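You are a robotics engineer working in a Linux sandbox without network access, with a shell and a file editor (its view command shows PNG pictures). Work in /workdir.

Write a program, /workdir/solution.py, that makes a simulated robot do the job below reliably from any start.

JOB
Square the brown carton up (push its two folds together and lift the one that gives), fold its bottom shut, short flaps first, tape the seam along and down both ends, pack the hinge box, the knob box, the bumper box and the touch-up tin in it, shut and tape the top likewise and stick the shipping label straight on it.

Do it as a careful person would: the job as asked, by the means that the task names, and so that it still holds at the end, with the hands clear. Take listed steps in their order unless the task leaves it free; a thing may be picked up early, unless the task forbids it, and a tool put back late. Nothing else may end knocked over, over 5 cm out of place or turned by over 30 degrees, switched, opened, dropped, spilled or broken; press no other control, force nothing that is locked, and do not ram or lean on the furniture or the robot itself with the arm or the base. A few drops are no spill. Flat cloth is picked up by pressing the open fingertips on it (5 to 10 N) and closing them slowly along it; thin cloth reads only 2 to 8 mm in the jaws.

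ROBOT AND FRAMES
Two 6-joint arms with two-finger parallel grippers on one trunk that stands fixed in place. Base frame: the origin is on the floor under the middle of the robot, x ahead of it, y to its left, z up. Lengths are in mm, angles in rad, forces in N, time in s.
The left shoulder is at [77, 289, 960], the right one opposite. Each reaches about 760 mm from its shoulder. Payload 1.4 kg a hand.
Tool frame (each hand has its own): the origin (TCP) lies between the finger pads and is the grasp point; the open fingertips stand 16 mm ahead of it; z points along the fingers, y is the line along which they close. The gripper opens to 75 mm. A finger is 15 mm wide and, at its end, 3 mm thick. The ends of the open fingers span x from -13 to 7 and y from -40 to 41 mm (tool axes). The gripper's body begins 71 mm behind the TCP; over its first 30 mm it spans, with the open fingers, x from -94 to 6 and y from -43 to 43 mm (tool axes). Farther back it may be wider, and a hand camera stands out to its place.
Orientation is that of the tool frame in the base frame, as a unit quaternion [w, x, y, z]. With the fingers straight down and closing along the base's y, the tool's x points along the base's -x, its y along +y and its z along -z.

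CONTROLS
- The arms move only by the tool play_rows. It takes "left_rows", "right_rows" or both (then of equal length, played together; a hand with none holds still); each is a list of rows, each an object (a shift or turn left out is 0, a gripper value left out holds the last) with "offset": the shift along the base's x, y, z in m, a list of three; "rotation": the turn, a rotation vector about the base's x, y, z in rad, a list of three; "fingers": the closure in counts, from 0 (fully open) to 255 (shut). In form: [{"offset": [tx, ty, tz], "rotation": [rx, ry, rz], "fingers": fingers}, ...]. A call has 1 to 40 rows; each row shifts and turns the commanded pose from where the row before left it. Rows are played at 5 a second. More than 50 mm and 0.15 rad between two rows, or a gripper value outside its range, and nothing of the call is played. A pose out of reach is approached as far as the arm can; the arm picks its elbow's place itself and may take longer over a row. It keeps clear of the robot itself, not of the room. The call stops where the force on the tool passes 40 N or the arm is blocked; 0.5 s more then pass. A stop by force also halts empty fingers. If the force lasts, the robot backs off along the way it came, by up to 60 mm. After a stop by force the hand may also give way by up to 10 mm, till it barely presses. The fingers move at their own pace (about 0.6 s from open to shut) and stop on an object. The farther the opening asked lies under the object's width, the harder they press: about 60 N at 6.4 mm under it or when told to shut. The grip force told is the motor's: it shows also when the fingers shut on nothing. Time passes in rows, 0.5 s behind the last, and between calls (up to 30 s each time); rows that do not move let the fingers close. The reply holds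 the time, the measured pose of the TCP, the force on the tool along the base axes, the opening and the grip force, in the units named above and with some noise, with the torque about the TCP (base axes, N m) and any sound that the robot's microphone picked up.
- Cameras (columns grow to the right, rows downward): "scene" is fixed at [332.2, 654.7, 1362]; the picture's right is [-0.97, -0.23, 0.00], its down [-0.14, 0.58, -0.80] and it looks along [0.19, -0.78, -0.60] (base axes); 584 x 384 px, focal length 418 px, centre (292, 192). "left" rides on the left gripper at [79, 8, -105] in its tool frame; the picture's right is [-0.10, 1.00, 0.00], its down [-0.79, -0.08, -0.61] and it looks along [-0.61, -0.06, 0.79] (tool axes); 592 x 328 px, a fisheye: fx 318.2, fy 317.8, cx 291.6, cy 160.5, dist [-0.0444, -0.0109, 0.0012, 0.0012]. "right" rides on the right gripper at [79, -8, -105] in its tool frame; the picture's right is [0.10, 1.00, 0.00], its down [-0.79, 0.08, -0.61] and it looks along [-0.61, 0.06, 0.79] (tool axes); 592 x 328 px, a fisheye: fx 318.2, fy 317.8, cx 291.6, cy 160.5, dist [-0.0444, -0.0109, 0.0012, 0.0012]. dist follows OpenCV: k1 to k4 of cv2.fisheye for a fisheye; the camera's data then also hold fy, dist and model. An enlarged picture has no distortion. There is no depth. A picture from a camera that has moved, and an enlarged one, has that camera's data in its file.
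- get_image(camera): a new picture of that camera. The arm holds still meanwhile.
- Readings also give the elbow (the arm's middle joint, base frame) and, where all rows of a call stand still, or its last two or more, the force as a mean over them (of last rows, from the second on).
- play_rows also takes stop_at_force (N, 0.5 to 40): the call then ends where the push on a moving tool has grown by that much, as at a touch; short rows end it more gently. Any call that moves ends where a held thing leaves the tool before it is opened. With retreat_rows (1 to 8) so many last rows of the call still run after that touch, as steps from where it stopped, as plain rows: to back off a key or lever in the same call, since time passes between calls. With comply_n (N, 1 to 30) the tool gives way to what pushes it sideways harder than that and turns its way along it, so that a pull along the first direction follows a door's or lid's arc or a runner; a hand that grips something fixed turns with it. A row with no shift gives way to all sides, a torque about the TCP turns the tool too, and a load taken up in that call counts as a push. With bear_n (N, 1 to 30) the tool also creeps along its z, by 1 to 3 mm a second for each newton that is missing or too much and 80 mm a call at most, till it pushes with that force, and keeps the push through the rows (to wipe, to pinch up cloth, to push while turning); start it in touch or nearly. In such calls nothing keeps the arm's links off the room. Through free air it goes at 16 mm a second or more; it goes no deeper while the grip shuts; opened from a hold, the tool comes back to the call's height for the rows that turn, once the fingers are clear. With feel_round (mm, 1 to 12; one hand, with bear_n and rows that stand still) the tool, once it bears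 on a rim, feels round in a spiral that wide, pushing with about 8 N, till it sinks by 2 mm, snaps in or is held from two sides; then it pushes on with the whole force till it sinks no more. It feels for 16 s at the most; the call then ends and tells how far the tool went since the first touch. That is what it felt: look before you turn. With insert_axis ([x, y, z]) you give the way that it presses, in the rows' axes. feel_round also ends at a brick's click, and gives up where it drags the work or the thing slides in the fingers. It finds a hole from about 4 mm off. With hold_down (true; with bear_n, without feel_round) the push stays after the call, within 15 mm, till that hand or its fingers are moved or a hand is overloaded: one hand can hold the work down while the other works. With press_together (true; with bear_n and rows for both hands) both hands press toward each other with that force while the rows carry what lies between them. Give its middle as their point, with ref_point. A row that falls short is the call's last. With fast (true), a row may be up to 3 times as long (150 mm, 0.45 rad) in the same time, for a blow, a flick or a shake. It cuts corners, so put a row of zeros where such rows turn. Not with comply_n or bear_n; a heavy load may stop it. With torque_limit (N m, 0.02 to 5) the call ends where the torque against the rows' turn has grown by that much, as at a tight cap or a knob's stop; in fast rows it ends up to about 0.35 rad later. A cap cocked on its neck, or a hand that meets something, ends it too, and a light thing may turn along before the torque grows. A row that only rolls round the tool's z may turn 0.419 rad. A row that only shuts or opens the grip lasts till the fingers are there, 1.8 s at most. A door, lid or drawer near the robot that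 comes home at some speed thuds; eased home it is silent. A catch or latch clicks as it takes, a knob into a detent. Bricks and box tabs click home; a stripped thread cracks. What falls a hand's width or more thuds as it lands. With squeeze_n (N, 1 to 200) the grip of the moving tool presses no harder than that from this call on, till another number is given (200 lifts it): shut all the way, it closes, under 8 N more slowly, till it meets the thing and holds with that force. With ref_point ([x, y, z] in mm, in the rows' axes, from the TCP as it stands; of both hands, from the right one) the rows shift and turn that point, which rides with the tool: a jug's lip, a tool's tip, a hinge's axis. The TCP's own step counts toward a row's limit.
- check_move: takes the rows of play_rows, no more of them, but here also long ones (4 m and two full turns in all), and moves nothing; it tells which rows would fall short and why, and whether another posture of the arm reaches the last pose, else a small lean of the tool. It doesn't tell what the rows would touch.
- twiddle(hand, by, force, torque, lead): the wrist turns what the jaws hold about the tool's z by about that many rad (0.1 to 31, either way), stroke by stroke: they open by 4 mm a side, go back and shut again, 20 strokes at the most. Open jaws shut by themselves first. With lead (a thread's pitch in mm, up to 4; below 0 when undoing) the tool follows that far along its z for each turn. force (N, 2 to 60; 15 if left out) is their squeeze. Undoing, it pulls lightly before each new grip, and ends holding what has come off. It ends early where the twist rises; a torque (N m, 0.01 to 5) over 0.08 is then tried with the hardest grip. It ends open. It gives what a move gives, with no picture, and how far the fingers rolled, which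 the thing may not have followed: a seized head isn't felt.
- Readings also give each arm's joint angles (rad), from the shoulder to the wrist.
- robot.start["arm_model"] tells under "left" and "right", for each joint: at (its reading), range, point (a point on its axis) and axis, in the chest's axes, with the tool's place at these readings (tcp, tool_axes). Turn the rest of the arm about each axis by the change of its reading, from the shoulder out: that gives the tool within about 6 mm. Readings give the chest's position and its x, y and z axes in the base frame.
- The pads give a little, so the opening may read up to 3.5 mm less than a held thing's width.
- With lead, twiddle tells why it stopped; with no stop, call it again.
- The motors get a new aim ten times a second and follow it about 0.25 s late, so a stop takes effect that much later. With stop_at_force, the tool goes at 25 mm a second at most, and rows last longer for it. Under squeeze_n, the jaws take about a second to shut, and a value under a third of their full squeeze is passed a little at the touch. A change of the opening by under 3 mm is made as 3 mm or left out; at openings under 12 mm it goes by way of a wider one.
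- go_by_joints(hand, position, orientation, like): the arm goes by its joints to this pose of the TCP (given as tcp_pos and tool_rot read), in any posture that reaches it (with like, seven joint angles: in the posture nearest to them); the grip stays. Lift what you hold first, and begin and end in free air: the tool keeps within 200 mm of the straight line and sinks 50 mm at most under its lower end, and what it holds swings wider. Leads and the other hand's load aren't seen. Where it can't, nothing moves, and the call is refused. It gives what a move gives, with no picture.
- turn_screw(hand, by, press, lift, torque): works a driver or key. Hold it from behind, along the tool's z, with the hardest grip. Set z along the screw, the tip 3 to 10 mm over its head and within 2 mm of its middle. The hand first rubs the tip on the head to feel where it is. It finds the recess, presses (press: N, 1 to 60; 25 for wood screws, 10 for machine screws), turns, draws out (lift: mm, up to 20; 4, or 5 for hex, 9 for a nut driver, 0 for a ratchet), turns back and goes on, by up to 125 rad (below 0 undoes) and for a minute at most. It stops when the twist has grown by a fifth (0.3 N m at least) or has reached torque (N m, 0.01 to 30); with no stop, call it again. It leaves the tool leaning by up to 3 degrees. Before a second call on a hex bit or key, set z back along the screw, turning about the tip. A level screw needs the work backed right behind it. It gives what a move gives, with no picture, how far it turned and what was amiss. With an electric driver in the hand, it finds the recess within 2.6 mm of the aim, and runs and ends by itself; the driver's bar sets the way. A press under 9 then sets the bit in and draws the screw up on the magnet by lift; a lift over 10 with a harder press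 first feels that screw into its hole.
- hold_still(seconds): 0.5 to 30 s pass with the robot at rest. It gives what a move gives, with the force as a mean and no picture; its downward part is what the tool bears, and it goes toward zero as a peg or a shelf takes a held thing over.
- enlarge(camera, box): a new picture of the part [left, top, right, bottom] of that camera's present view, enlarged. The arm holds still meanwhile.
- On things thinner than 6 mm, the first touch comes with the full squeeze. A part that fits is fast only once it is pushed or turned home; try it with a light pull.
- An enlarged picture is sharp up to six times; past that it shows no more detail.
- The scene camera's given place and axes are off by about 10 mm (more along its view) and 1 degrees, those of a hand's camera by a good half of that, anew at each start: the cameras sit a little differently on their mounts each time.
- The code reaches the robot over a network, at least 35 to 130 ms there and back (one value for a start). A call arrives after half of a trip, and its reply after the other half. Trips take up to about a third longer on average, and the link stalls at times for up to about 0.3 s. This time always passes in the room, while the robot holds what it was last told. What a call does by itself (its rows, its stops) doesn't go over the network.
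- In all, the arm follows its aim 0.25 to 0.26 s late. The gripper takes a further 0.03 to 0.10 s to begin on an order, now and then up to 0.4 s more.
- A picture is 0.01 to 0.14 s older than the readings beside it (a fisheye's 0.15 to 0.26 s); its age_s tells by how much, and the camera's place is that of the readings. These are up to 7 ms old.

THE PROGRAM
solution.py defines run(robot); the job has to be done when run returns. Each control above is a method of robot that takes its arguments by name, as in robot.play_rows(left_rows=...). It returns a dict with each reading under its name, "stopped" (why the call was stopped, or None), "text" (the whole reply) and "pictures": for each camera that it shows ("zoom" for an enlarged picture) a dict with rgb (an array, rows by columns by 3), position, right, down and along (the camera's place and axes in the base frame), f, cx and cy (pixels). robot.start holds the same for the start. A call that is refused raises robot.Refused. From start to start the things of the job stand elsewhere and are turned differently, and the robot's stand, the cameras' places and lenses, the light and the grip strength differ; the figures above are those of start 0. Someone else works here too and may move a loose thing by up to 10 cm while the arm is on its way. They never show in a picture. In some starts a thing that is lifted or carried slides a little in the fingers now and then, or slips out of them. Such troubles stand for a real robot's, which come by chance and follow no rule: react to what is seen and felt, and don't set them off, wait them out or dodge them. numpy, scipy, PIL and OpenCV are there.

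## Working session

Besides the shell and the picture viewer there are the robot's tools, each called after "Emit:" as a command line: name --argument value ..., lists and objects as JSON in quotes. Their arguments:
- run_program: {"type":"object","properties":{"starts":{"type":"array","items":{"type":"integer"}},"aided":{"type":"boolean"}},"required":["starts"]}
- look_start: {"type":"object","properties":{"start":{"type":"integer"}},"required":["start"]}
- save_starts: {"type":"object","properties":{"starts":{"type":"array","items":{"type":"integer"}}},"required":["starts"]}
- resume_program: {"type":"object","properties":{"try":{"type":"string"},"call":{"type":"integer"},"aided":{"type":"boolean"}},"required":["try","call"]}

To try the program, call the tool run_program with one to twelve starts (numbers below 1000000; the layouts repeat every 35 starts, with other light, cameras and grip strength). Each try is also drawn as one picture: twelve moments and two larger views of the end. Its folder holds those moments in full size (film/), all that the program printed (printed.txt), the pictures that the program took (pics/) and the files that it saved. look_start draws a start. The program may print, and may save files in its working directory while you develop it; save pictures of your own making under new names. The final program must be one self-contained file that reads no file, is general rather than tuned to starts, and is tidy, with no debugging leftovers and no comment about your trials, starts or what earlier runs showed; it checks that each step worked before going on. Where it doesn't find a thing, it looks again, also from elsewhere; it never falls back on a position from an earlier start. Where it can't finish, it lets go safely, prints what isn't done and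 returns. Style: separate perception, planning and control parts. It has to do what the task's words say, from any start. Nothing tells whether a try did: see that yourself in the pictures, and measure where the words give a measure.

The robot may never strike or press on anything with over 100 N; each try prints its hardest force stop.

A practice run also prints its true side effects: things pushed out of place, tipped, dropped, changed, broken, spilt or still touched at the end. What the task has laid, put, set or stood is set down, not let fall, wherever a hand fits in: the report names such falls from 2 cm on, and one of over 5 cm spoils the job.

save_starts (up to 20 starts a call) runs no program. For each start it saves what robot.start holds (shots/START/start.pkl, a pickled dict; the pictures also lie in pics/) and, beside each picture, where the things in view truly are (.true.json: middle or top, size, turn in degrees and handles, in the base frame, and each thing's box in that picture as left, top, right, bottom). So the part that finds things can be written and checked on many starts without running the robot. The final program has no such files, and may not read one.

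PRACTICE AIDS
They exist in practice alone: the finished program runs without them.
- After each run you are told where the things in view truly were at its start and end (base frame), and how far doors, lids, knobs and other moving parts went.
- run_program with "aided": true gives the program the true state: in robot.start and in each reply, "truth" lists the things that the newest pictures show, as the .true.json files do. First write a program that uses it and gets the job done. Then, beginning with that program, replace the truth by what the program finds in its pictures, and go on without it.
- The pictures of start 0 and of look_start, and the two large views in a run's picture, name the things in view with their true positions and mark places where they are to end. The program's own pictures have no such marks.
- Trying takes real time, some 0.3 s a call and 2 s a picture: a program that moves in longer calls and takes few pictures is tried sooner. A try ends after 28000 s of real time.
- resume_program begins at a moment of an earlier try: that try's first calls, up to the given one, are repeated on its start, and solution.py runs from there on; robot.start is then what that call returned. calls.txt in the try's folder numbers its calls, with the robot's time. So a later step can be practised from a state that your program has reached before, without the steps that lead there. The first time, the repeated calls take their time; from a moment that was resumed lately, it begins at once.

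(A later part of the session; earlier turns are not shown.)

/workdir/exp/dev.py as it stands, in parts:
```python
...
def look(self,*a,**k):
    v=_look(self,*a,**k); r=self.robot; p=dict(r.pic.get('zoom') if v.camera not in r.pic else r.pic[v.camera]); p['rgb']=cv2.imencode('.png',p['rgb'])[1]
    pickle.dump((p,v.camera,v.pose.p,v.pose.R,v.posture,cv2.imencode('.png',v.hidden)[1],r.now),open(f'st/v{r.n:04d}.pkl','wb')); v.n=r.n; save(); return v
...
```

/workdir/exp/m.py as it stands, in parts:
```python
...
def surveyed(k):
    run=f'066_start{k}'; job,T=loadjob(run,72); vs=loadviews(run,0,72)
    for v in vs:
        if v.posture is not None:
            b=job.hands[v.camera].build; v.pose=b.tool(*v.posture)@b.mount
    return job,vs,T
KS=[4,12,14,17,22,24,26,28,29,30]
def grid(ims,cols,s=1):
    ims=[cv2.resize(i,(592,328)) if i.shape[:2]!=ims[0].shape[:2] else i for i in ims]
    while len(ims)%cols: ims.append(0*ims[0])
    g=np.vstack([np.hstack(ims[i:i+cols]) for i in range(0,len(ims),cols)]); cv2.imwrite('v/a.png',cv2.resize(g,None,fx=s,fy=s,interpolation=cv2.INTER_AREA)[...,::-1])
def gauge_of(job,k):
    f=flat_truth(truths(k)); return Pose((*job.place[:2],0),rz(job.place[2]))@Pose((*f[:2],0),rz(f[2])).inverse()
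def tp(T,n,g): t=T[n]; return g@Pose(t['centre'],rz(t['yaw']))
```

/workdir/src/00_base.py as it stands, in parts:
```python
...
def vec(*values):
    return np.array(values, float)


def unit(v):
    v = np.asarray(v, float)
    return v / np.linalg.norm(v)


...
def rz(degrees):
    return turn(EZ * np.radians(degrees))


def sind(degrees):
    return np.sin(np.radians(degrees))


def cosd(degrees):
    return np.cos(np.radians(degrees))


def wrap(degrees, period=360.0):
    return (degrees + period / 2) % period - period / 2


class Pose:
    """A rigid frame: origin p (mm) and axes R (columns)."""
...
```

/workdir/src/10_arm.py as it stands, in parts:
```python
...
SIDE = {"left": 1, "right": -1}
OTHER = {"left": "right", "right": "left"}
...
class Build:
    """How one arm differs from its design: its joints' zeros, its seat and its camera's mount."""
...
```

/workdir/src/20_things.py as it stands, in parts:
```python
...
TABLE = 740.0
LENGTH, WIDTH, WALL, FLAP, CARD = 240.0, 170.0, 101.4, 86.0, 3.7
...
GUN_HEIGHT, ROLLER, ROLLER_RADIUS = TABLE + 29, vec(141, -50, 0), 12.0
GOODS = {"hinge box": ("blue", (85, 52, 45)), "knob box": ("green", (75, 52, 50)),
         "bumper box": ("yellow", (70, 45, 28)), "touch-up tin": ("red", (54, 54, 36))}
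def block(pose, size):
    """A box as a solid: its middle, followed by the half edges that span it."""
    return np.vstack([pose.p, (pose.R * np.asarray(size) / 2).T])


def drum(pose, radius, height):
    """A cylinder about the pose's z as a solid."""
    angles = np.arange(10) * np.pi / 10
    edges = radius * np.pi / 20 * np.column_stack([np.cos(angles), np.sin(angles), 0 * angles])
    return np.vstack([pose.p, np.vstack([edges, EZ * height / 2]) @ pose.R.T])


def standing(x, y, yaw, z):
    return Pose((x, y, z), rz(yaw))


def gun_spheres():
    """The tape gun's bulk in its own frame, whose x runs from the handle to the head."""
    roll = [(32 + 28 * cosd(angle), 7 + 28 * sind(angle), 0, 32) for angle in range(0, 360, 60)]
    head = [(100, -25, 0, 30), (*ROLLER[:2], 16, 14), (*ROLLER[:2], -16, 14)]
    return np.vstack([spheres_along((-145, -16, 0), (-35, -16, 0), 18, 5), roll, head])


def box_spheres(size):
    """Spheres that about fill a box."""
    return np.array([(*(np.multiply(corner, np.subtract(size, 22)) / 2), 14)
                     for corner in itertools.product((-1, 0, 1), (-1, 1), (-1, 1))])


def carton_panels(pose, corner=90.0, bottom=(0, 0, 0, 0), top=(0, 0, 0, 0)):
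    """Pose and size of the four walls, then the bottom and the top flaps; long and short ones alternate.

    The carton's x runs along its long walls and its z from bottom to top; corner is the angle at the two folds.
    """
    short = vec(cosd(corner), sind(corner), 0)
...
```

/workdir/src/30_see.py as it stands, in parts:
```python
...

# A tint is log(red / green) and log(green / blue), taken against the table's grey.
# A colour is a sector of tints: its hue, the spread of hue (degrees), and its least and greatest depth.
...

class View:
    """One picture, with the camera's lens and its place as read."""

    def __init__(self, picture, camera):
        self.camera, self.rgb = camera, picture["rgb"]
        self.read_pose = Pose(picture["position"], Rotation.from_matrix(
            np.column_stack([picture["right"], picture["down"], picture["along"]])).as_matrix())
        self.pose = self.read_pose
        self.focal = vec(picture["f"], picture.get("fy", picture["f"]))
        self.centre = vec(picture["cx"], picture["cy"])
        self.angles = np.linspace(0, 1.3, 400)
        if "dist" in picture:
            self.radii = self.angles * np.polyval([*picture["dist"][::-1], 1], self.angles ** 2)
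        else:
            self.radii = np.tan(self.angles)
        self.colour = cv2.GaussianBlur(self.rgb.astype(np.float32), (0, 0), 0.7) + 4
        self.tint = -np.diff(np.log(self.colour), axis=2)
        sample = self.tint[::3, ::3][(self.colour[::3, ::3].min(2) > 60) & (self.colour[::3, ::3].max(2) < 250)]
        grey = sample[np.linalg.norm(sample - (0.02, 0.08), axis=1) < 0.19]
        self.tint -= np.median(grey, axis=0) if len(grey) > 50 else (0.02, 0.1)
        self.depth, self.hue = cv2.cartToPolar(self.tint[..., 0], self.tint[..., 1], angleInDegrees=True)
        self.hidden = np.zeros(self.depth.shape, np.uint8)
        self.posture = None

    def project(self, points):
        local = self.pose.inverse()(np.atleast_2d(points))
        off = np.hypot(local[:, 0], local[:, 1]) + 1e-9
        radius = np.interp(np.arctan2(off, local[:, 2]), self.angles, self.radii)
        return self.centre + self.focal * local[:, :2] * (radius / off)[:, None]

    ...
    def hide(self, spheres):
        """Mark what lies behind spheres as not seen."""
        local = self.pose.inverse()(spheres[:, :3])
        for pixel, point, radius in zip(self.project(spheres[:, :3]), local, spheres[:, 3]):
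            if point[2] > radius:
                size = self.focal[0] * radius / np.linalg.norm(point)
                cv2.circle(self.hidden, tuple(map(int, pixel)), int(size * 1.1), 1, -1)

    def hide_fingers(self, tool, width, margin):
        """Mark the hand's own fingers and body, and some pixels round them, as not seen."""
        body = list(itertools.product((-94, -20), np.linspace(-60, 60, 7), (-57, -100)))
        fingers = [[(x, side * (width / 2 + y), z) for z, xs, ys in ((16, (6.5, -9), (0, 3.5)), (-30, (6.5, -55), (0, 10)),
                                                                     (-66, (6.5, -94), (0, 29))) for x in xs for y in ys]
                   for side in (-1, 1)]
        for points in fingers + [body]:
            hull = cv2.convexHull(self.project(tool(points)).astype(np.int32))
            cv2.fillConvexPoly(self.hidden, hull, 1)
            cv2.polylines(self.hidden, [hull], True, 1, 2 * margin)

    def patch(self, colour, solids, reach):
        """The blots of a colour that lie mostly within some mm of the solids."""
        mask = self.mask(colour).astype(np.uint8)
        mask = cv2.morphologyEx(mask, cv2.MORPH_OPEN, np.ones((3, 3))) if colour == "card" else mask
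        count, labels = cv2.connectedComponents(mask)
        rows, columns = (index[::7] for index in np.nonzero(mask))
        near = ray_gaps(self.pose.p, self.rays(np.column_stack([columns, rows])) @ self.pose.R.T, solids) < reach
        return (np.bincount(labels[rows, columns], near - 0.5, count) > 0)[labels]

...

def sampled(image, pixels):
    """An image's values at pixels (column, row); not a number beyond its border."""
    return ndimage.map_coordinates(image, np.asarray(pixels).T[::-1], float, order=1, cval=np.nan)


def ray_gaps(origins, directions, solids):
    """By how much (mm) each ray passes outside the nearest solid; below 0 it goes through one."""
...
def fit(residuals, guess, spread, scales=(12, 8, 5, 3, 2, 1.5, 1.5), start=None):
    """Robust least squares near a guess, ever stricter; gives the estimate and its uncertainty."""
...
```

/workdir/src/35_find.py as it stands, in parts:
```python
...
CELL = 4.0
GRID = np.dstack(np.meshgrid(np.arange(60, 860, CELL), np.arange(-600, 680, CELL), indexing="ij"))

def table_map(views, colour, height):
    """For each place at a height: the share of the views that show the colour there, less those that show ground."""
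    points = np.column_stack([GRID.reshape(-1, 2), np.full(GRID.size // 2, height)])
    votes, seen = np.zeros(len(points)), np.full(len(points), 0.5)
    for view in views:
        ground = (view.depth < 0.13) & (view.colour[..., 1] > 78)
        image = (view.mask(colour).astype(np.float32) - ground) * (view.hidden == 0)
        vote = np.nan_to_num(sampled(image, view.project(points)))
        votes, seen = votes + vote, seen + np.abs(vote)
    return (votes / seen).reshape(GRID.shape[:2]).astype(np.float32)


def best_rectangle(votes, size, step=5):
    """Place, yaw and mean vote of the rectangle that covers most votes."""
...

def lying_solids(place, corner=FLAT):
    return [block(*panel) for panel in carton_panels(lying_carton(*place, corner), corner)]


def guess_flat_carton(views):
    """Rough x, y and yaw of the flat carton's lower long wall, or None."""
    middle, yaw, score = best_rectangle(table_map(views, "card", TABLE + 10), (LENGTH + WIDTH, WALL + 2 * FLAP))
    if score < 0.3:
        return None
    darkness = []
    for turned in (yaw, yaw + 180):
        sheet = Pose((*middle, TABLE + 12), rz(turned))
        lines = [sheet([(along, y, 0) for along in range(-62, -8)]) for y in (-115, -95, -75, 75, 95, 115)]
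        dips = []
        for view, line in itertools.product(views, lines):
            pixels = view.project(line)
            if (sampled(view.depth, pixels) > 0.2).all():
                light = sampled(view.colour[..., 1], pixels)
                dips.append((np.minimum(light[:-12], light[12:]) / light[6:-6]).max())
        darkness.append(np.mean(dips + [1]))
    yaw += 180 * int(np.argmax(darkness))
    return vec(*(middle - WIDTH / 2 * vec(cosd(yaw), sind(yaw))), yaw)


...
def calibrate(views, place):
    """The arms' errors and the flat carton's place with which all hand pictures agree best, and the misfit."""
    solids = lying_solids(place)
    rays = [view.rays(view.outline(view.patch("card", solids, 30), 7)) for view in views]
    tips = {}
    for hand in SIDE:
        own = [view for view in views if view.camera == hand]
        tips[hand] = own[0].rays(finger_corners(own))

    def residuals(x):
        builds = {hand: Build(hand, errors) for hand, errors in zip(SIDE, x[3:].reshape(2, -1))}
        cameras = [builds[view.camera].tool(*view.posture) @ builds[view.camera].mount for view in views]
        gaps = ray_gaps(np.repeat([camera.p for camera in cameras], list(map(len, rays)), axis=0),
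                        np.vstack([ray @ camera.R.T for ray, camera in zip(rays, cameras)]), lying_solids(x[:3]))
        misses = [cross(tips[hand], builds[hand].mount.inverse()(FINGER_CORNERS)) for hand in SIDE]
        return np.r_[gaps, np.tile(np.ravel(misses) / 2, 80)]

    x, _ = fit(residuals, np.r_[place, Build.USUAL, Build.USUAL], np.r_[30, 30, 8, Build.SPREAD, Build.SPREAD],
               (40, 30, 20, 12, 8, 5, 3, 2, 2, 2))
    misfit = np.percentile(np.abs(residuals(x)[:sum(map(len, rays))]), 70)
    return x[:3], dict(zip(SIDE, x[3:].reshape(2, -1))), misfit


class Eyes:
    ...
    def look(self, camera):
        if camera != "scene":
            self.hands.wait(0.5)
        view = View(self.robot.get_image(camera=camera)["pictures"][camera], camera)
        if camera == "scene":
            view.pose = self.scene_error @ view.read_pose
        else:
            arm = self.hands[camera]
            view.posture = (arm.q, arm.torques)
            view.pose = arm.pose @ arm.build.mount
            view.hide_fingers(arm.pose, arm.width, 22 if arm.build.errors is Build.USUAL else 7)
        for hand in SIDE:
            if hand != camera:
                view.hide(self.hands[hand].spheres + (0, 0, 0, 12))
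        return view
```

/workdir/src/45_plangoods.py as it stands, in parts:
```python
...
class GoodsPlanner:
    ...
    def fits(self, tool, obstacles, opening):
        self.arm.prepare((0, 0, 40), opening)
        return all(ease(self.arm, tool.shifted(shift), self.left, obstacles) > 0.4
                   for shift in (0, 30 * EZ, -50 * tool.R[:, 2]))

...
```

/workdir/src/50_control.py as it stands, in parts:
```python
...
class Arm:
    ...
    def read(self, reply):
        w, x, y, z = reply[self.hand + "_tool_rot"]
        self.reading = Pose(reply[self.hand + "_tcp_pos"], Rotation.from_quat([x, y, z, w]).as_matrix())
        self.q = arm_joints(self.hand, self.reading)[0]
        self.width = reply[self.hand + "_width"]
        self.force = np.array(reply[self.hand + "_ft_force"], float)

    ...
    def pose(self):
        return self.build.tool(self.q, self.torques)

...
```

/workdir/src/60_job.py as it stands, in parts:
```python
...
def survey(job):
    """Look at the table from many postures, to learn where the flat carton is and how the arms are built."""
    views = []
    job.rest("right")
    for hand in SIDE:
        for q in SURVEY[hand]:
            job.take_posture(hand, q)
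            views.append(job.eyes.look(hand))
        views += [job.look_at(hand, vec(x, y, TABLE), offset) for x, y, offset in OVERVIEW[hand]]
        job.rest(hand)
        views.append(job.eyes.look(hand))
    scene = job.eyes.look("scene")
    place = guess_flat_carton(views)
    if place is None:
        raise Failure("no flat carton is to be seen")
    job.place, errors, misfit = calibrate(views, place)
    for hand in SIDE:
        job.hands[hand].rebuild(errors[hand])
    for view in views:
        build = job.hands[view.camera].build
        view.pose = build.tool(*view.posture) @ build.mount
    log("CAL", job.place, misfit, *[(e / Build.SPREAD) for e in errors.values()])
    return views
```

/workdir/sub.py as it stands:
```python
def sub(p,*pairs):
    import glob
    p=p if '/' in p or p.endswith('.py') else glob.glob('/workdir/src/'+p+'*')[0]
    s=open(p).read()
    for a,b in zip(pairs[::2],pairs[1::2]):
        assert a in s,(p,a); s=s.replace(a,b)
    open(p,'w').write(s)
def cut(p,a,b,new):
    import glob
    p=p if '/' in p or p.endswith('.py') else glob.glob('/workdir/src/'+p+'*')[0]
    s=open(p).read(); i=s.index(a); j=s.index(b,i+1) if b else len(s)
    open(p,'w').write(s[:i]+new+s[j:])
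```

```bash
cd /workdir && cat sub.py && cp -r src /tmp/src_c7 && python3 - <<'E'
from sub import *
cut('30','# A tint is','class View','''# A tint is log(red / green) and log(green / blue), taken against the table's grey, and so is the light.
# A colour is a sector of tints and a range of light: hue and its spread (degrees), then the ranges of depth and light.
COLOURS = {"card": (56, 17, 0.19, 0.62, 0, 9), "tape": (58, 14, 0.58, 9, 0, 9), "red": (10, 20, 0.45, 9, 0, 9),
           "blue": (-130, 28, 0.4, 9, 0, 9), "green": (136, 28, 0.25, 9, 0, 9), "yellow": (81, 8, 0.5, 9, 0, 9),
           "gaudy": (0, 181, 0.35, 9, 0, 9), "plain": (0, 181, 0, 0.13, 0.62, 9),
           "table": (0, 181, 0, 0.13, 0.62, 1.25), "white": (0, 181, 0, 0.13, 1.3, 9), "dark": (0, 181, 0, 0.4, 0, 0.62)}


''')
cut('30','        self.colour = cv2.Gauss','        self.hidden = np.zeros','''        self.colour = cv2.GaussianBlur(self.rgb.astype(np.float32), (0, 0), 0.7) + 4
        tint, green = -np.diff(np.log(self.colour), axis=2), self.colour[..., 1]
        pixels = self.project([(x, y, TABLE) for x in range(340, 700, 12) for y in range(-520, 480, 12)])
        sample = np.column_stack([sampled(image, pixels) for image in (tint[..., 0], tint[..., 1], green)])
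        grey = sample[(np.linalg.norm(sample[:, :2] - (0.02, 0.08), axis=1) < 0.19) & (np.abs(sample[:, 2] - 130) < 55)]
        grey = np.median(grey, axis=0) if len(grey) > 20 else vec(0.02, 0.1, 125)
        self.depth, self.hue = cv2.cartToPolar(tint[..., 0] - grey[0], tint[..., 1] - grey[1], angleInDegrees=True)
        self.light = green / grey[2]
''')
cut('30','    def patch(','def sampled','''    def mask(self, *colours):
        """Where the picture shows one of the colours."""
        found = [(np.abs(wrap(self.hue - hue)) < spread) & (self.depth >= pale) & (self.depth < deep)
                 & (self.light > dark) & (self.light < light)
                 for hue, spread, pale, deep, dark, light in map(COLOURS.get, colours)]
        return np.any(found, axis=0) & (self.hidden == 0)

    def blots(self, colours):
        """The blots of some colours; but for those of card, they are filled out over any print."""
        if "card" in colours:
            return cv2.morphologyEx(self.mask(*colours).astype(np.uint8), cv2.MORPH_OPEN, np.ones((3, 3)))
        filled = np.zeros_like(self.hidden)
        for colour in colours:
            mask = cv2.morphologyEx(self.mask(colour).astype(np.uint8), cv2.MORPH_CLOSE, np.ones((3, 3)))
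            for contour in cv2.findContours(mask, cv2.RETR_EXTERNAL, cv2.CHAIN_APPROX_NONE)[0]:
                if len(contour) > 20:
                    cv2.fillConvexPoly(filled, cv2.convexHull(contour), 1)
        return filled

    def patch(self, colours, solids, reach):
        """The blots that lie mostly within some mm of the solids."""
        mask = self.blots(colours)
        count, labels = cv2.connectedComponents(mask)
        rows, columns = (index[::7] for index in np.nonzero(mask))
        near = ray_gaps(self.pose.p, self.rays(np.column_stack([columns, rows])) @ self.pose.R.T, solids) < reach
        return (np.bincount(labels[rows, columns], near - 0.5, count) > 0)[labels]

    def outline(self, look, solids, reach, spacing):
        """Rays, in the camera's axes, along the border of a thing where it stands clear against its backdrop."""
        soft = cv2.GaussianBlur(self.patch(look.colours, solids, reach).astype(np.float32), (0, 0), 1.5)
        contours, _ = cv2.findContours((soft > 0.5).astype(np.uint8), cv2.RETR_LIST, cv2.CHAIN_APPROX_NONE)
        points = np.vstack([c[::spacing, 0] for c in contours if len(c) > 25] + [np.zeros((0, 2))])
        outward = np.column_stack([sampled(soft, points - step) - sampled(soft, points + step) for step in np.eye(2)])
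        outward /= np.linalg.norm(outward, axis=1, keepdims=True) + 1e-9
        own, backdrop = self.mask(*look.colours), self.mask(*look.backdrop)
        clear = np.min([sampled(mask, points + k * outward) for mask, k in ((own, -1.5), (backdrop, 3.5), (backdrop, 5))], 0)
        depths = np.array([sampled(self.depth, points + k * outward) for k in range(-2, 5)])
        share = np.clip((depths[:6] - depths[6]) / np.maximum(depths[0] - depths[6], 0.01), 0, 1)
        shift = np.where(depths[0] - depths[6] > 0.14, share.sum(0) - 2.5, 0.5)
        return self.rays((points + shift[:, None] * outward)[clear > 0.5])


''')
sub('20','''def standing(x, y, yaw, z):
    return Pose((x, y, z), rz(yaw))
''','''def standing(x, y, yaw, z):
    return Pose((x, y, z), rz(yaw))


class Look:
    """How a thing shows in pictures: its colours, what it is seen against, and its solids and height."""

    def __init__(self, colours, backdrop, solids=(), height=TABLE):
        self.colours, self.backdrop, self.solids, self.height = colours, backdrop, solids, height

    def at(self, pose):
        return [np.vstack([pose(solid[0]), solid[1:] @ pose.R.T]) for solid in self.solids]


LOOKS = {name: Look([colour], ["plain", "card"], height=TABLE + size[2] / 2,
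                    solids=[drum(Pose(), size[0] / 2, size[2]) if size[0] == size[1] else block(Pose(), size)])
         for name, (colour, size) in GOODS.items()}
LOOKS["carton"] = Look(["card"], ["plain"])
LOOKS["label"] = Look(["white"], ["table", "dark"], [block(Pose(), LABEL)], TABLE + FEEDER[2])
LOOKS["gun"] = Look(["tape", "red"], ["plain"],
                    [drum(Pose((32, 7, 0)), 55, 48), block(Pose((-93, -16, 0)), (122, 22, 32))], GUN_HEIGHT)
''','GOODS = {','LABEL, FEEDER = (114, 76, 0.5), (118, 120, 75)\nGOODS = {')
cut('35','def table_map','def lying_solids','''def from_above(view, image, height):
    """An image's values at the places of the grid, at a height; not a number where they are not seen."""
    pixels = view.project(np.column_stack([GRID.reshape(-1, 2), np.full(GRID.size // 2, height)]))
    return sampled(np.where(view.hidden, np.nan, image), pixels).reshape(GRID.shape[:2])


def table_map(views, look, height):
    """For each place at a height: from 1 where all views show a thing's colours to -1 where they show its backdrop."""
    votes = []
    for view in views:
        image = np.where(view.blots(look.colours), 1.0, -2.0 * view.mask(*look.backdrop))
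        votes.append(np.nan_to_num(from_above(view, image, height)))
    return (np.sum(votes, 0) / (np.abs(votes).sum(0) + 0.2)).astype(np.float32)


def best_place(votes, look, yaws=range(-180, 180, 10), allowed=True):
    """The x, y and yaw at which a thing covers most votes and has fewest round it, and a score of up to 1."""
    half = int(max(np.linalg.norm(np.abs(solid).sum(0)[:2]) for solid in look.solids) / CELL) + 6
    offsets = np.mgrid[-half:half + 1, -half:half + 1, :1].reshape(3, -1).T * CELL
    found = []
    for yaw in yaws:
        gaps = ray_gaps(offsets, np.tile(unit((1e-3, 2e-3, -1)), (len(offsets), 1)), look.at(Pose(R=rz(yaw))))
        inside, around = gaps < 0, np.abs(gaps - 16) < 8
        weights = (2 * inside / inside.sum() - around / around.sum()).reshape(2 * half + 1, -1) / 3
        score = np.where(allowed, cv2.filter2D(votes, -1, weights, borderType=cv2.BORDER_REPLICATE), -1)
        found.append((score.max(), *GRID.reshape(-1, 2)[score.argmax()], yaw))
    score, *place = max(found)
    return vec(*place), score


def match(views, look, solids, guess, spread, reach=15):
    """Fit the numbers that give a thing's solids to its outlines; with their uncertainty and the share that fits."""
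    rays = [view.outline(look, solids(guess), reach, 4) @ view.pose.R.T for view in views]
    origins, rays = np.repeat([view.pose.p for view in views], list(map(len, rays)), axis=0), np.vstack(rays)
    numbers, doubt = fit(lambda x: ray_gaps(origins, rays, solids(x)), guess, spread, np.geomspace(2 * reach, 1.5, 9))
    return numbers, doubt, (np.abs(ray_gaps(origins, rays, solids(numbers))) < 3).sum() / (len(rays) + 10)


def refine(views, look, pose):
    """A standing thing's exact pose near a rough one; None if the pictures do not show it there."""
    place, doubt, share = match(views, look, lambda x: look.at(standing(*x, pose.p[2])), vec(*pose.p[:2], pose.yaw), (15,) * 3)
    log("   REF", place, doubt, round(share, 2))
    return standing(*place, pose.p[2]) if share > 0.5 and doubt[:2].max() < 3 else None


def locate(views, look, allowed=True):
    """The pose of a thing that stands on the table, or None."""
    place, score = best_place(table_map(views, look, look.height), look, allowed=allowed)
    log("   LOC", place, round(score, 2))
    return refine(views, look, standing(*place, look.height)) if score > 0.4 else None


''')
sub('35','''    middle, yaw, score = best_rectangle(table_map(views, "card", TABLE + 10), (LENGTH + WIDTH, WALL + 2 * FLAP))
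''','''    look = Look(["card"], ["plain"], [block(Pose(), (LENGTH + WIDTH, WALL + 2 * FLAP, CARD))])
    (*middle, yaw), score = best_place(table_map(views, look, TABLE + 10), look, range(-180, 0, 5))
''','view.rays(view.outline(view.patch("card", solids, 30), 7))','view.outline(LOOKS["carton"], solids, 30, 7)')
E
cat > exp/p7.py <<'E'
exec(open('exp/m.py').read())
import time
log=lambda *a: print(*a,end='')
for k in list(map(int,sys.argv[1:])) or KS:
    job,vs,T=surveyed(k); g=gauge_of(job,k); vs=vs[:-1]; print('==',k); t0=time.time()
    for n,tn in [(n,n) for n in GOODS]+[('gun','red tape gun'),('label','shipping label')]:
        P=locate(vs,LOOKS[n]); Q=tp(T,tn,g)
        print('  ',n,P and ((P.p-Q.p)[:2].round(1),round(wrap(P.yaw-Q.yaw,90),1)))
    print(time.time()-t0)
E
python3 exp/p7.py 12 26 4
```

```text
def sub(p,*pairs):
    import glob
    p=p if '/' in p or p.endswith('.py') else glob.glob('/workdir/src/'+p+'*')[0]
    s=open(p).read()
    for a,b in zip(pairs[::2],pairs[1::2]):
        assert a in s,(p,a); s=s.replace(a,b)
    open(p,'w').write(s)
def cut(p,a,b,new):
    import glob
    p=p if '/' in p or p.endswith('.py') else glob.glob('/workdir/src/'+p+'*')[0]
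    s=open(p).read(); i=s.index(a); j=s.index(b,i+1) if b else len(s)
    open(p,'w').write(s[:i]+new+s[j:])
== 12
   LOC [ 392. -148.   40.] 0.39   hinge box None
   LOC [ 328. -472.    0.] 0.71   REF [ 323.51 -468.77   -0.96] [1.06 0.64 1.31] 0.53   knob box (array([  70.3, -160.5]), np.float64(9.7))
   LOC [ 448. -468.  170.] 0.7   REF [ 449.43 -467.51  177.79] [1.33 0.94 1.82] 0.49   bumper box None
   LOC [ 452. -316.  100.] 0.76   REF [ 445.01 -310.17   99.92] [0.53 0.6  7.51] 0.62   touch-up tin (array([-1.2, -0.6]), np.float64(11.6))
   LOC [416. 452.  10.] 0.68   REF [415.73 448.29   5.73] [0.66 0.44 0.31] 0.64   gun (array([5.3, 0.4]), np.float64(1.4))
   LOC [ 572. -216.    0.] 0.86   REF [ 572.09 -216.44   -1.26] [0.37 0.34 0.48] 0.93   label (array([-1.2, -0.3]), np.float64(-0.6))
7.701420783996582
== 26
   LOC [ 484. -232.   90.] 0.52   REF [ 478.52 -226.37   88.28] [0.91 0.62 1.51] 0.49   hinge box None
   LOC [ 268. -340.  160.] 0.7   REF [ 270.93 -333.7   158.13] [0.8  0.59 1.14] 0.88   knob box (array([0.9, 0.2]), np.float64(0.9))
   LOC [ 448. -556.    0.] 0.67   REF [ 452.11 -560.75   -2.28] [ 4.32  7.18 12.42] 0.43   bumper box None
   LOC [ 600. -216.  100.] 0.74   REF [ 590.4  -210.7    96.96] [0.6  0.52 8.6 ] 0.75   touch-up tin (array([1.9, 1.6]), np.float64(-41.3))
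   LOC [380. 324.   0.] 0.74   REF [380.09 326.83   2.77] [0.43 0.43 0.27] 0.63   gun (array([5.3, 2.2]), np.float64(1.5))
   LOC [ 484. -408.   30.] 0.91   REF [ 483.84 -406.71   28.9 ] [0.4  0.38 0.56] 0.86   label (array([2.4, 1.1]), np.float64(0.6))
7.40309739112854
== 4
   LOC [668.  56.  70.] 0.65   REF [665.67  63.76  74.52] [1.09 0.6  1.38] 0.67   hinge box (array([ 0.7, -2.1]), np.float64(-5.2))
   LOC [ 328. -280.   60.] 0.79   REF [ 324.94 -279.76   59.39] [0.33 0.35 0.74] 0.94   knob box (array([-2.2, -3.4]), np.float64(-0.3))
   LOC [572. -40. 170.] 0.85   REF [572.71 -37.17 171.69] [0.35 0.36 0.87] 0.88   bumper box (array([ 0.3, -1.5]), np.float64(-0.0))
   LOC [ 432. -264.  100.] 0.9   REF [ 426.59 -259.92  100.42] [0.41 0.52 6.8 ] 0.8   touch-up tin (array([-1.7, -4. ]), np.float64(-13.3))
   LOC [480. 504.  10.] 0.69   REF [477.13 499.37   6.03] [0.64 0.44 0.26] 0.63   gun (array([ 4.9, -0.5]), np.float64(1.3))
   LOC [ 668. -152.  170.] 0.87   REF [ 666.56 -153.31  168.69] [0.51 0.45 0.68] 0.83   label (array([-0.3, -4.2]), np.float64(-0.0))
7.860859155654907
```

```bash
cd /workdir && cat >> exp/m.py <<'E'
def crops(vs,look,solids,rad=70,size=160,reach=15):
    out=[]; c=np.mean([s[0] for s in solids],0)
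    for v in vs:
        px=v.project(c)[0]
        if not(0<px[0]<v.rgb.shape[1] and 0<px[1]<v.rgb.shape[0]): continue
        r=rad*v.focal[0]/np.linalg.norm(c-v.pose.p); s=size/2/r
        M=np.array([[s,0,size/2-s*px[0]],[0,s,size/2-s*px[1]]])
        W=lambda im,f=cv2.INTER_LINEAR: cv2.warpAffine(im,M,(size,size),flags=f)
        if W(v.hidden).mean()>0.9: continue
        im=W(v.rgb).copy()
        for m,col in ((v.hidden,(90,90,90)),(v.blots(look.colours),(255,0,255))):
            cv2.drawContours(im,cv2.findContours((W(m*255)>127).astype(np.uint8),cv2.RETR_LIST,cv2.CHAIN_APPROX_NONE)[0],-1,col,1)
        uv=np.mgrid[:size,:size][::-1].reshape(2,-1).T
        inside=(ray_gaps(v.pose.p,v.rays((uv-M[:,2])/s)@v.pose.R.T,solids)<0).reshape(size,size).astype(np.uint8)
        cv2.drawContours(im,cv2.findContours(inside,cv2.RETR_LIST,cv2.CHAIN_APPROX_NONE)[0],-1,(0,255,255),1)
        ra=v.outline(look,solids,reach,4)
        if len(ra):
            for p in v.project(v.pose(ra*100))*s+M[:,2]: cv2.circle(im,tuple(map(int,p.round())),1,(255,0,0),-1)
        cv2.putText(im,str(v.n),(2,12),0,0.4,(255,255,0)); out.append(im)
    return out
E
cat > exp/p8.py <<'E'
exec(open('exp/m.py').read())
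ims=[]
for k,n in zip(sys.argv[1::2],sys.argv[2::2]):
    k=int(k); job,vs,T=surveyed(k); g=gauge_of(job,k); n=[x for x in LOOKS if x.startswith(n)][0]; P=tp(T,{'gun':'red tape gun','label':'shipping label'}.get(n,n),g)
    c=crops(vs[:-1],LOOKS[n],LOOKS[n].at(P),170 if n=='gun' else 70); ims+=c+[0*c[0]]*(-len(c)%10)
grid(ims,10)
E
python3 exp/p8.py 12 hinge 12 knob 12 bump 26 bump 26 hinge
```

```text
(no output)
```

View /workdir/v/a.png

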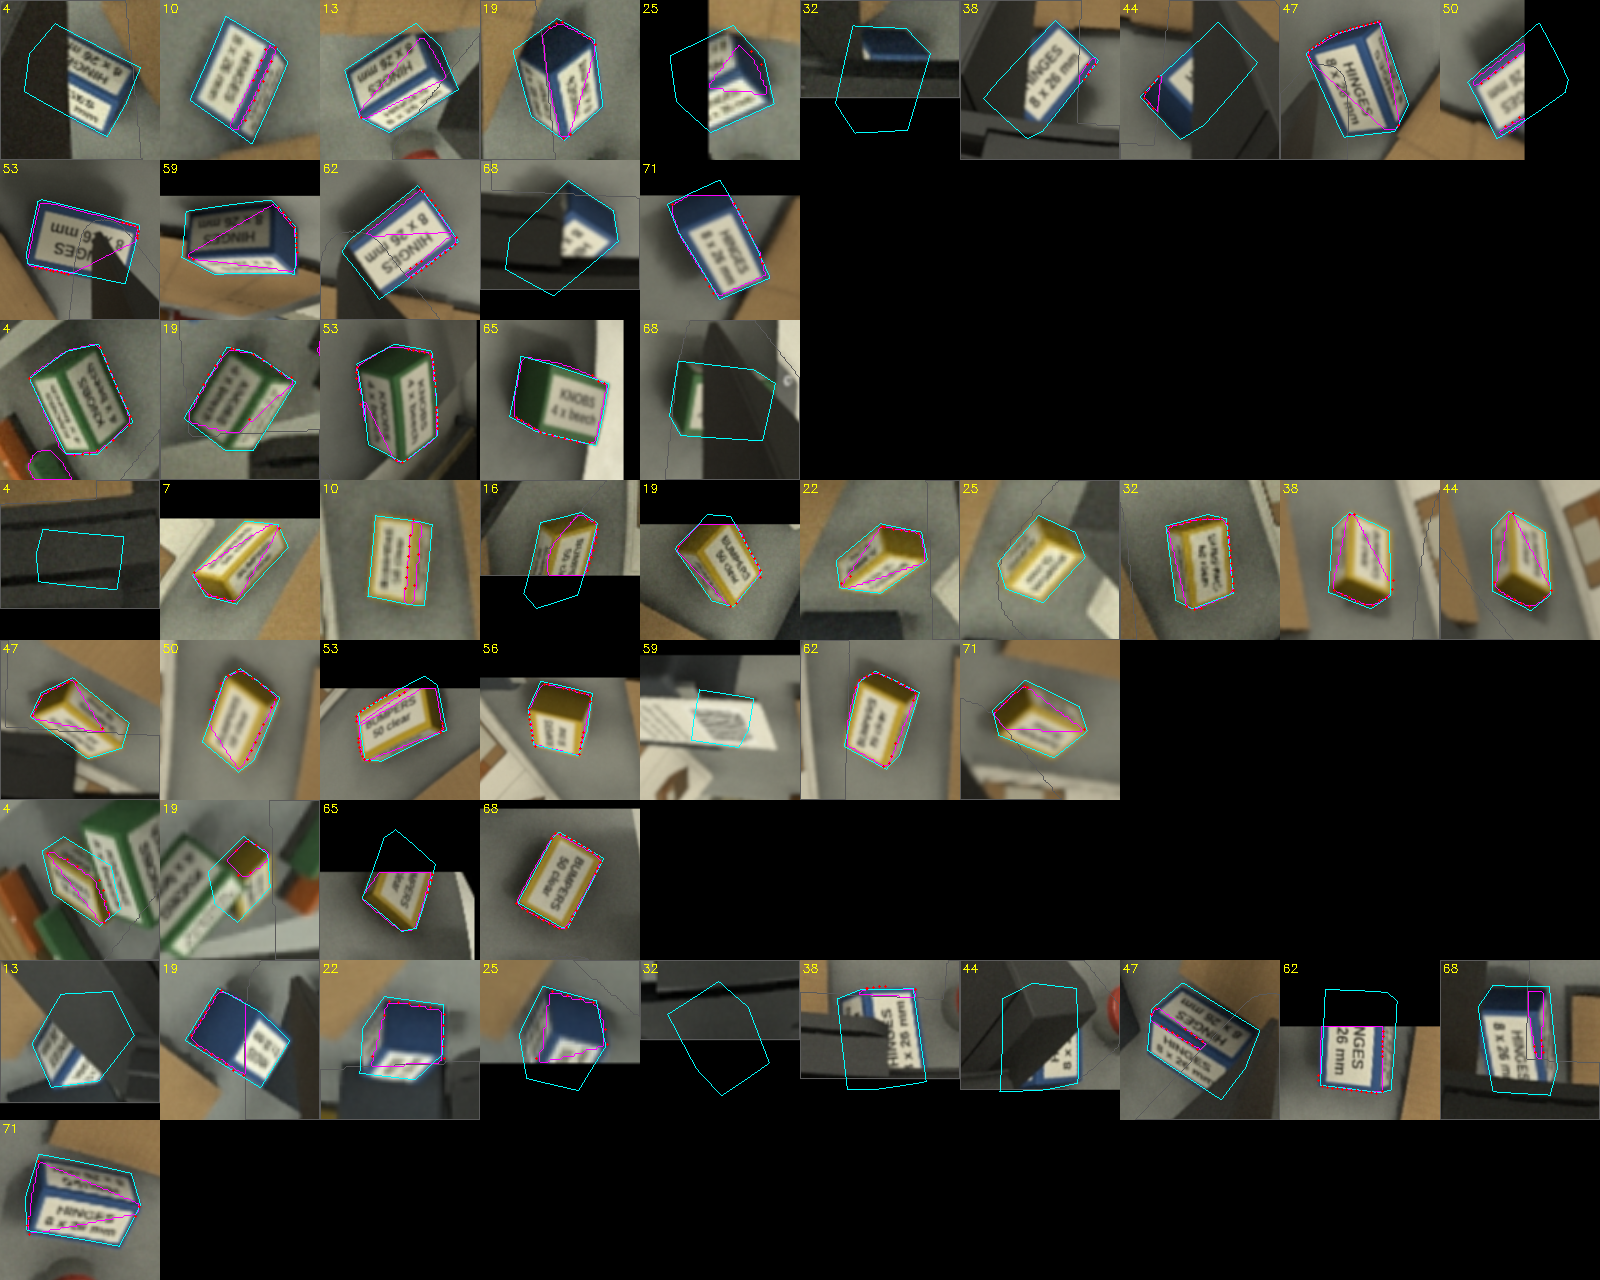

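```bash
cd /workdir && cat > exp/p9.py <<'E'
exec(open('exp/m.py').read())
# hue/depth/light statistics on frames of goods, card, feeder
for n in list(GOODS)+['card','feeder','table','roll','handle']:
    rows=[]
    for k in KS:
        job,vs,T=surveyed(k) if n=='hinge box' else CACHE[k]
        globals().setdefault('CACHE',{})[k]=(job,[v for v in vs[:-1:2]] if n=='hinge box' else vs,T); job,vs,T=CACHE[k]
        for v in vs: v.rgb=v.colour=None
        g=gauge_of(job,k)
        if n in GOODS:
            P=tp(T,n,g); a,b,c=np.array(GOODS[n][1])/2
            pts=P([(x,s*(b-2),c) for x in np.linspace(-a+3,a-3,9) for s in(-1,1)]+[(s*(a-2.5),y,c) for y in np.linspace(-b+3,b-3,5) for s in(-1,1)]) if a!=b else P([(20*cosd(t),20*sind(t),c) for t in range(0,360,20)])
        elif n=='card': pts=Pose((*job.place[:2],752),rz(job.place[2]))([(x,y,0) for x in range(-100,260,40) for y in range(-110,111,40)])
        elif n=='feeder': pts=tp(T,'label feeder',g)([(x,y,37) for x in (-50,50) for y in range(-40,41,6)])
        elif n=='roll': pts=tp(T,'red tape gun',g)([(35+45*cosd(t),7+45*sind(t),24) for t in range(0,360,20)])
        elif n=='handle': pts=tp(T,'red tape gun',g)([(x,-16,0) for x in range(-140,-50,5)])
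        else: pts=Pose((*job.place[:2],740),rz(job.place[2]))([(-150,y,0) for y in range(-110,111,10)])
        for v in vs:
            px=v.project(pts).round(); ok=sampled(v.hidden,px)==0
            rows.append(np.column_stack([sampled(i,px) for i in (v.hue,v.depth,v.light)])[ok])
    R=np.vstack(rows); h0=np.degrees(np.angle((R[:,1]*np.exp(1j*np.radians(R[:,0]))).sum())); R[:,0]=h0+wrap(R[:,0]-h0)
    q=[5,25,50,75,95]
    print(n,'hue',np.percentile(R[R[:,1]>0.15,0],q).round(),'depth',np.percentile(R[:,1],q),'light',np.percentile(R[:,2],q),'chroma',np.percentile(R[:,1]*R[:,2],q))
E
python3 exp/p9.py
```

```text
hinge box hue [-131. -128. -125. -122. -115.] depth [0.04 0.19 0.39 0.52 0.61] light [0.46 0.61 0.7  0.87 1.3 ] chroma [0.05 0.17 0.25 0.32 0.39]
knob box hue [112. 129. 132. 135. 137.] depth [0.05 0.23 0.37 0.51 0.62] light [0.62 0.79 0.9  0.98 1.26] chroma [0.05 0.22 0.32 0.43 0.57]
bumper box hue [70. 74. 76. 79. 80.] depth [0.02 0.26 0.5  0.76 1.04] light [0.55 0.99 1.17 1.3  1.54] chroma [0.02 0.31 0.55 0.86 1.22]
touch-up tin hue [ 9. 13. 14. 16. 18.] depth [0.39 0.75 0.85 0.9  0.98] light [0.45 0.49 0.54 0.6  0.81] chroma [0.3  0.41 0.46 0.49 0.51]
card hue [53. 54. 55. 56. 59.] depth [0.34 0.37 0.38 0.39 0.41] light [0.71 0.84 0.9  0.97 1.07] chroma [0.25 0.32 0.34 0.37 0.4 ]
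feeder hue [43. 48. 50. 53. 55.] depth [0.01 0.06 0.08 0.09 0.11] light [0.43 0.48 0.5  0.55 1.09] chroma [0.01 0.03 0.04 0.05 0.05]
table hue [47. 50. 52. 54. 57.] depth [0.   0.01 0.01 0.02 0.26] light [0.59 0.9  1.   1.09 1.22] chroma [0.   0.01 0.01 0.02 0.23]
roll hue [25. 51. 58. 60. 62.] depth [0.48 0.66 0.76 0.83 0.9 ] light [0.5  0.7  0.81 0.89 0.99] chroma [0.33 0.47 0.57 0.7  0.82]
handle hue [ 2.  5.  6.  9. 11.] depth [0.66 0.88 0.95 1.01 1.05] light [0.23 0.25 0.41 0.5  0.87] chroma [0.21 0.24 0.41 0.48 0.56]
```

```bash
cd /workdir && python3 - <<'E'
from sub import *
sub('30','"card": (56, 17,','"card": (55, 14,','(-130, 28, 0.4, 9','(-125, 25, 0.17, 9','(136, 28, 0.25, 9','(132, 22, 0.14, 9','(81, 8, 0.5, 9','(78, 10, 0.18, 9')
cut('30','    def hide_fingers','        body = list','''    def ride(self, build, margin):
        """Put a hand's picture in its place, and mark the hand and some pixels round it as not seen."""
        tool, width = build.tool(*self.posture), self.width
        self.pose = tool @ build.mount
        self.hidden[:] = 0
        self.hide(self.blockers)
''')
sub('30','        self.posture = None\n','        self.posture = self.width = self.blockers = None\n')
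cut('35','        if camera == "scene":\n            view.pose',None,'''        view.blockers = np.vstack([self.hands[hand].spheres + (0, 0, 0, 12) for hand in SIDE if hand != camera])
        if camera == "scene":
            view.pose = view.pose @ self.scene_error
            view.hide(view.blockers)
        else:
            arm = self.hands[camera]
            view.posture, view.width = (arm.q, arm.torques), arm.width
            view.ride(arm.build, 22 if arm.build.errors is Build.USUAL else 6)
        return view
''')
sub('60','''        build = job.hands[view.camera].build
        view.pose = build.tool(*view.posture) @ build.mount
''','''        view.ride(job.hands[view.camera].build, 6)
''')
sub('exp/m.py','b=job.hands[v.camera].build; v.pose=b.tool(*v.posture)@b.mount','v.width=75; v.blockers=job.hands[OTHER[v.camera]].spheres+(0,0,0,12); v.ride(job.hands[v.camera].build,6)')
E
python3 exp/p8.py 12 hinge 12 knob 12 bump 26 bump 26 hinge 26 gun; python3 exp/p7.py 12 26 4
```

```text
== 12
   LOC [ 396. -144.   40.] 0.81   REF [ 392.11 -143.72   44.93] [0.28 0.31 0.58] 0.91   hinge box (array([-1.1,  0.2]), np.float64(-0.4))
   LOC [ 324. -472.    0.] 0.69   REF [ 323.21 -468.44   -0.8 ] [0.98 0.64 1.33] 0.55   knob box (array([  70. , -160.2]), np.float64(9.9))
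   LOC [592. -20.  70.] 0.74   REF [589.73 -19.28  73.14] [0.36 0.37 0.79] 0.9   bumper box (array([1. , 0.1]), np.float64(-0.2))
   LOC [ 452. -320.  100.] 0.67   REF [ 445.02 -310.15  100.6 ] [0.51 0.53 7.41] 0.65   touch-up tin (array([-1.2, -0.5]), np.float64(12.3))
   LOC [416. 452.  10.] 0.68   REF [415.52 448.3    5.52] [0.63 0.43 0.28] 0.64   gun (array([5.1, 0.4]), np.float64(1.2))
   LOC [ 572. -216.    0.] 0.85   REF [ 572.16 -216.3    -1.18] [0.36 0.31 0.45] 0.93   label (array([-1.2, -0.1]), np.float64(-0.5))
7.648227691650391
== 26
   LOC [ 484. -232.   90.] 0.73   REF [ 477.11 -226.05   86.15] [0.45 0.37 0.76] 0.81   hinge box (array([2.6, 0.8]), np.float64(1.9))
   LOC [ 268. -336.  150.] 0.68   REF [ 270.81 -333.68  157.76] [0.65 0.56 1.03] 0.91   knob box (array([0.7, 0.2]), np.float64(0.5))
   LOC [ 280. -456.   70.] 0.77   REF [ 270.65 -453.92   56.14] [0.63 0.65 1.36] 0.71   bumper box (array([1., 1.]), np.float64(0.9))
   LOC [ 596. -220.  100.] 0.78   REF [ 590.6  -210.79   97.41] [0.58 0.51 7.85] 0.73   touch-up tin (array([2.1, 1.5]), np.float64(-40.9))
   LOC [380. 324.   0.] 0.73   REF [380.01 326.58   2.75] [0.42 0.4  0.25] 0.63   gun (array([5.2, 1.9]), np.float64(1.5))
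   LOC [ 484. -408.   30.] 0.89   REF [ 483.88 -406.67   28.86] [0.38 0.36 0.53] 0.87   label (array([2.4, 1.2]), np.float64(0.6))
7.318816661834717
== 4
   LOC [672.  60.  70.] 0.81   REF [664.39  64.59  79.45] [0.41 0.33 0.78] 0.88   hinge box (array([-0.6, -1.3]), np.float64(-0.2))
   LOC [ 328. -280.   60.] 0.77   REF [ 324.84 -279.67   59.56] [0.3  0.33 0.67] 0.96   knob box (array([-2.3, -3.3]), np.float64(-0.1))
   LOC [572. -40. 170.] 0.85   REF [572.5  -37.13 172.  ] [0.32 0.32 0.78] 0.86   bumper box (array([ 0. , -1.5]), np.float64(0.3))
   LOC [ 432. -268.  100.] 0.81   REF [ 426.56 -260.14   99.77] [0.4  0.48 6.64] 0.78   touch-up tin (array([-1.7, -4.2]), np.float64(-13.9))
   LOC [480. 504.  10.] 0.69   REF [477.07 499.28   5.98] [0.58 0.43 0.26] 0.62   gun (array([ 4.8, -0.6]), np.float64(1.3))
   LOC [ 668. -152.  170.] 0.89   REF [ 666.45 -153.59  169.01] [0.47 0.39 0.61] 0.87   label (array([-0.4, -4.4]), np.float64(0.3))
7.557948112487793
```

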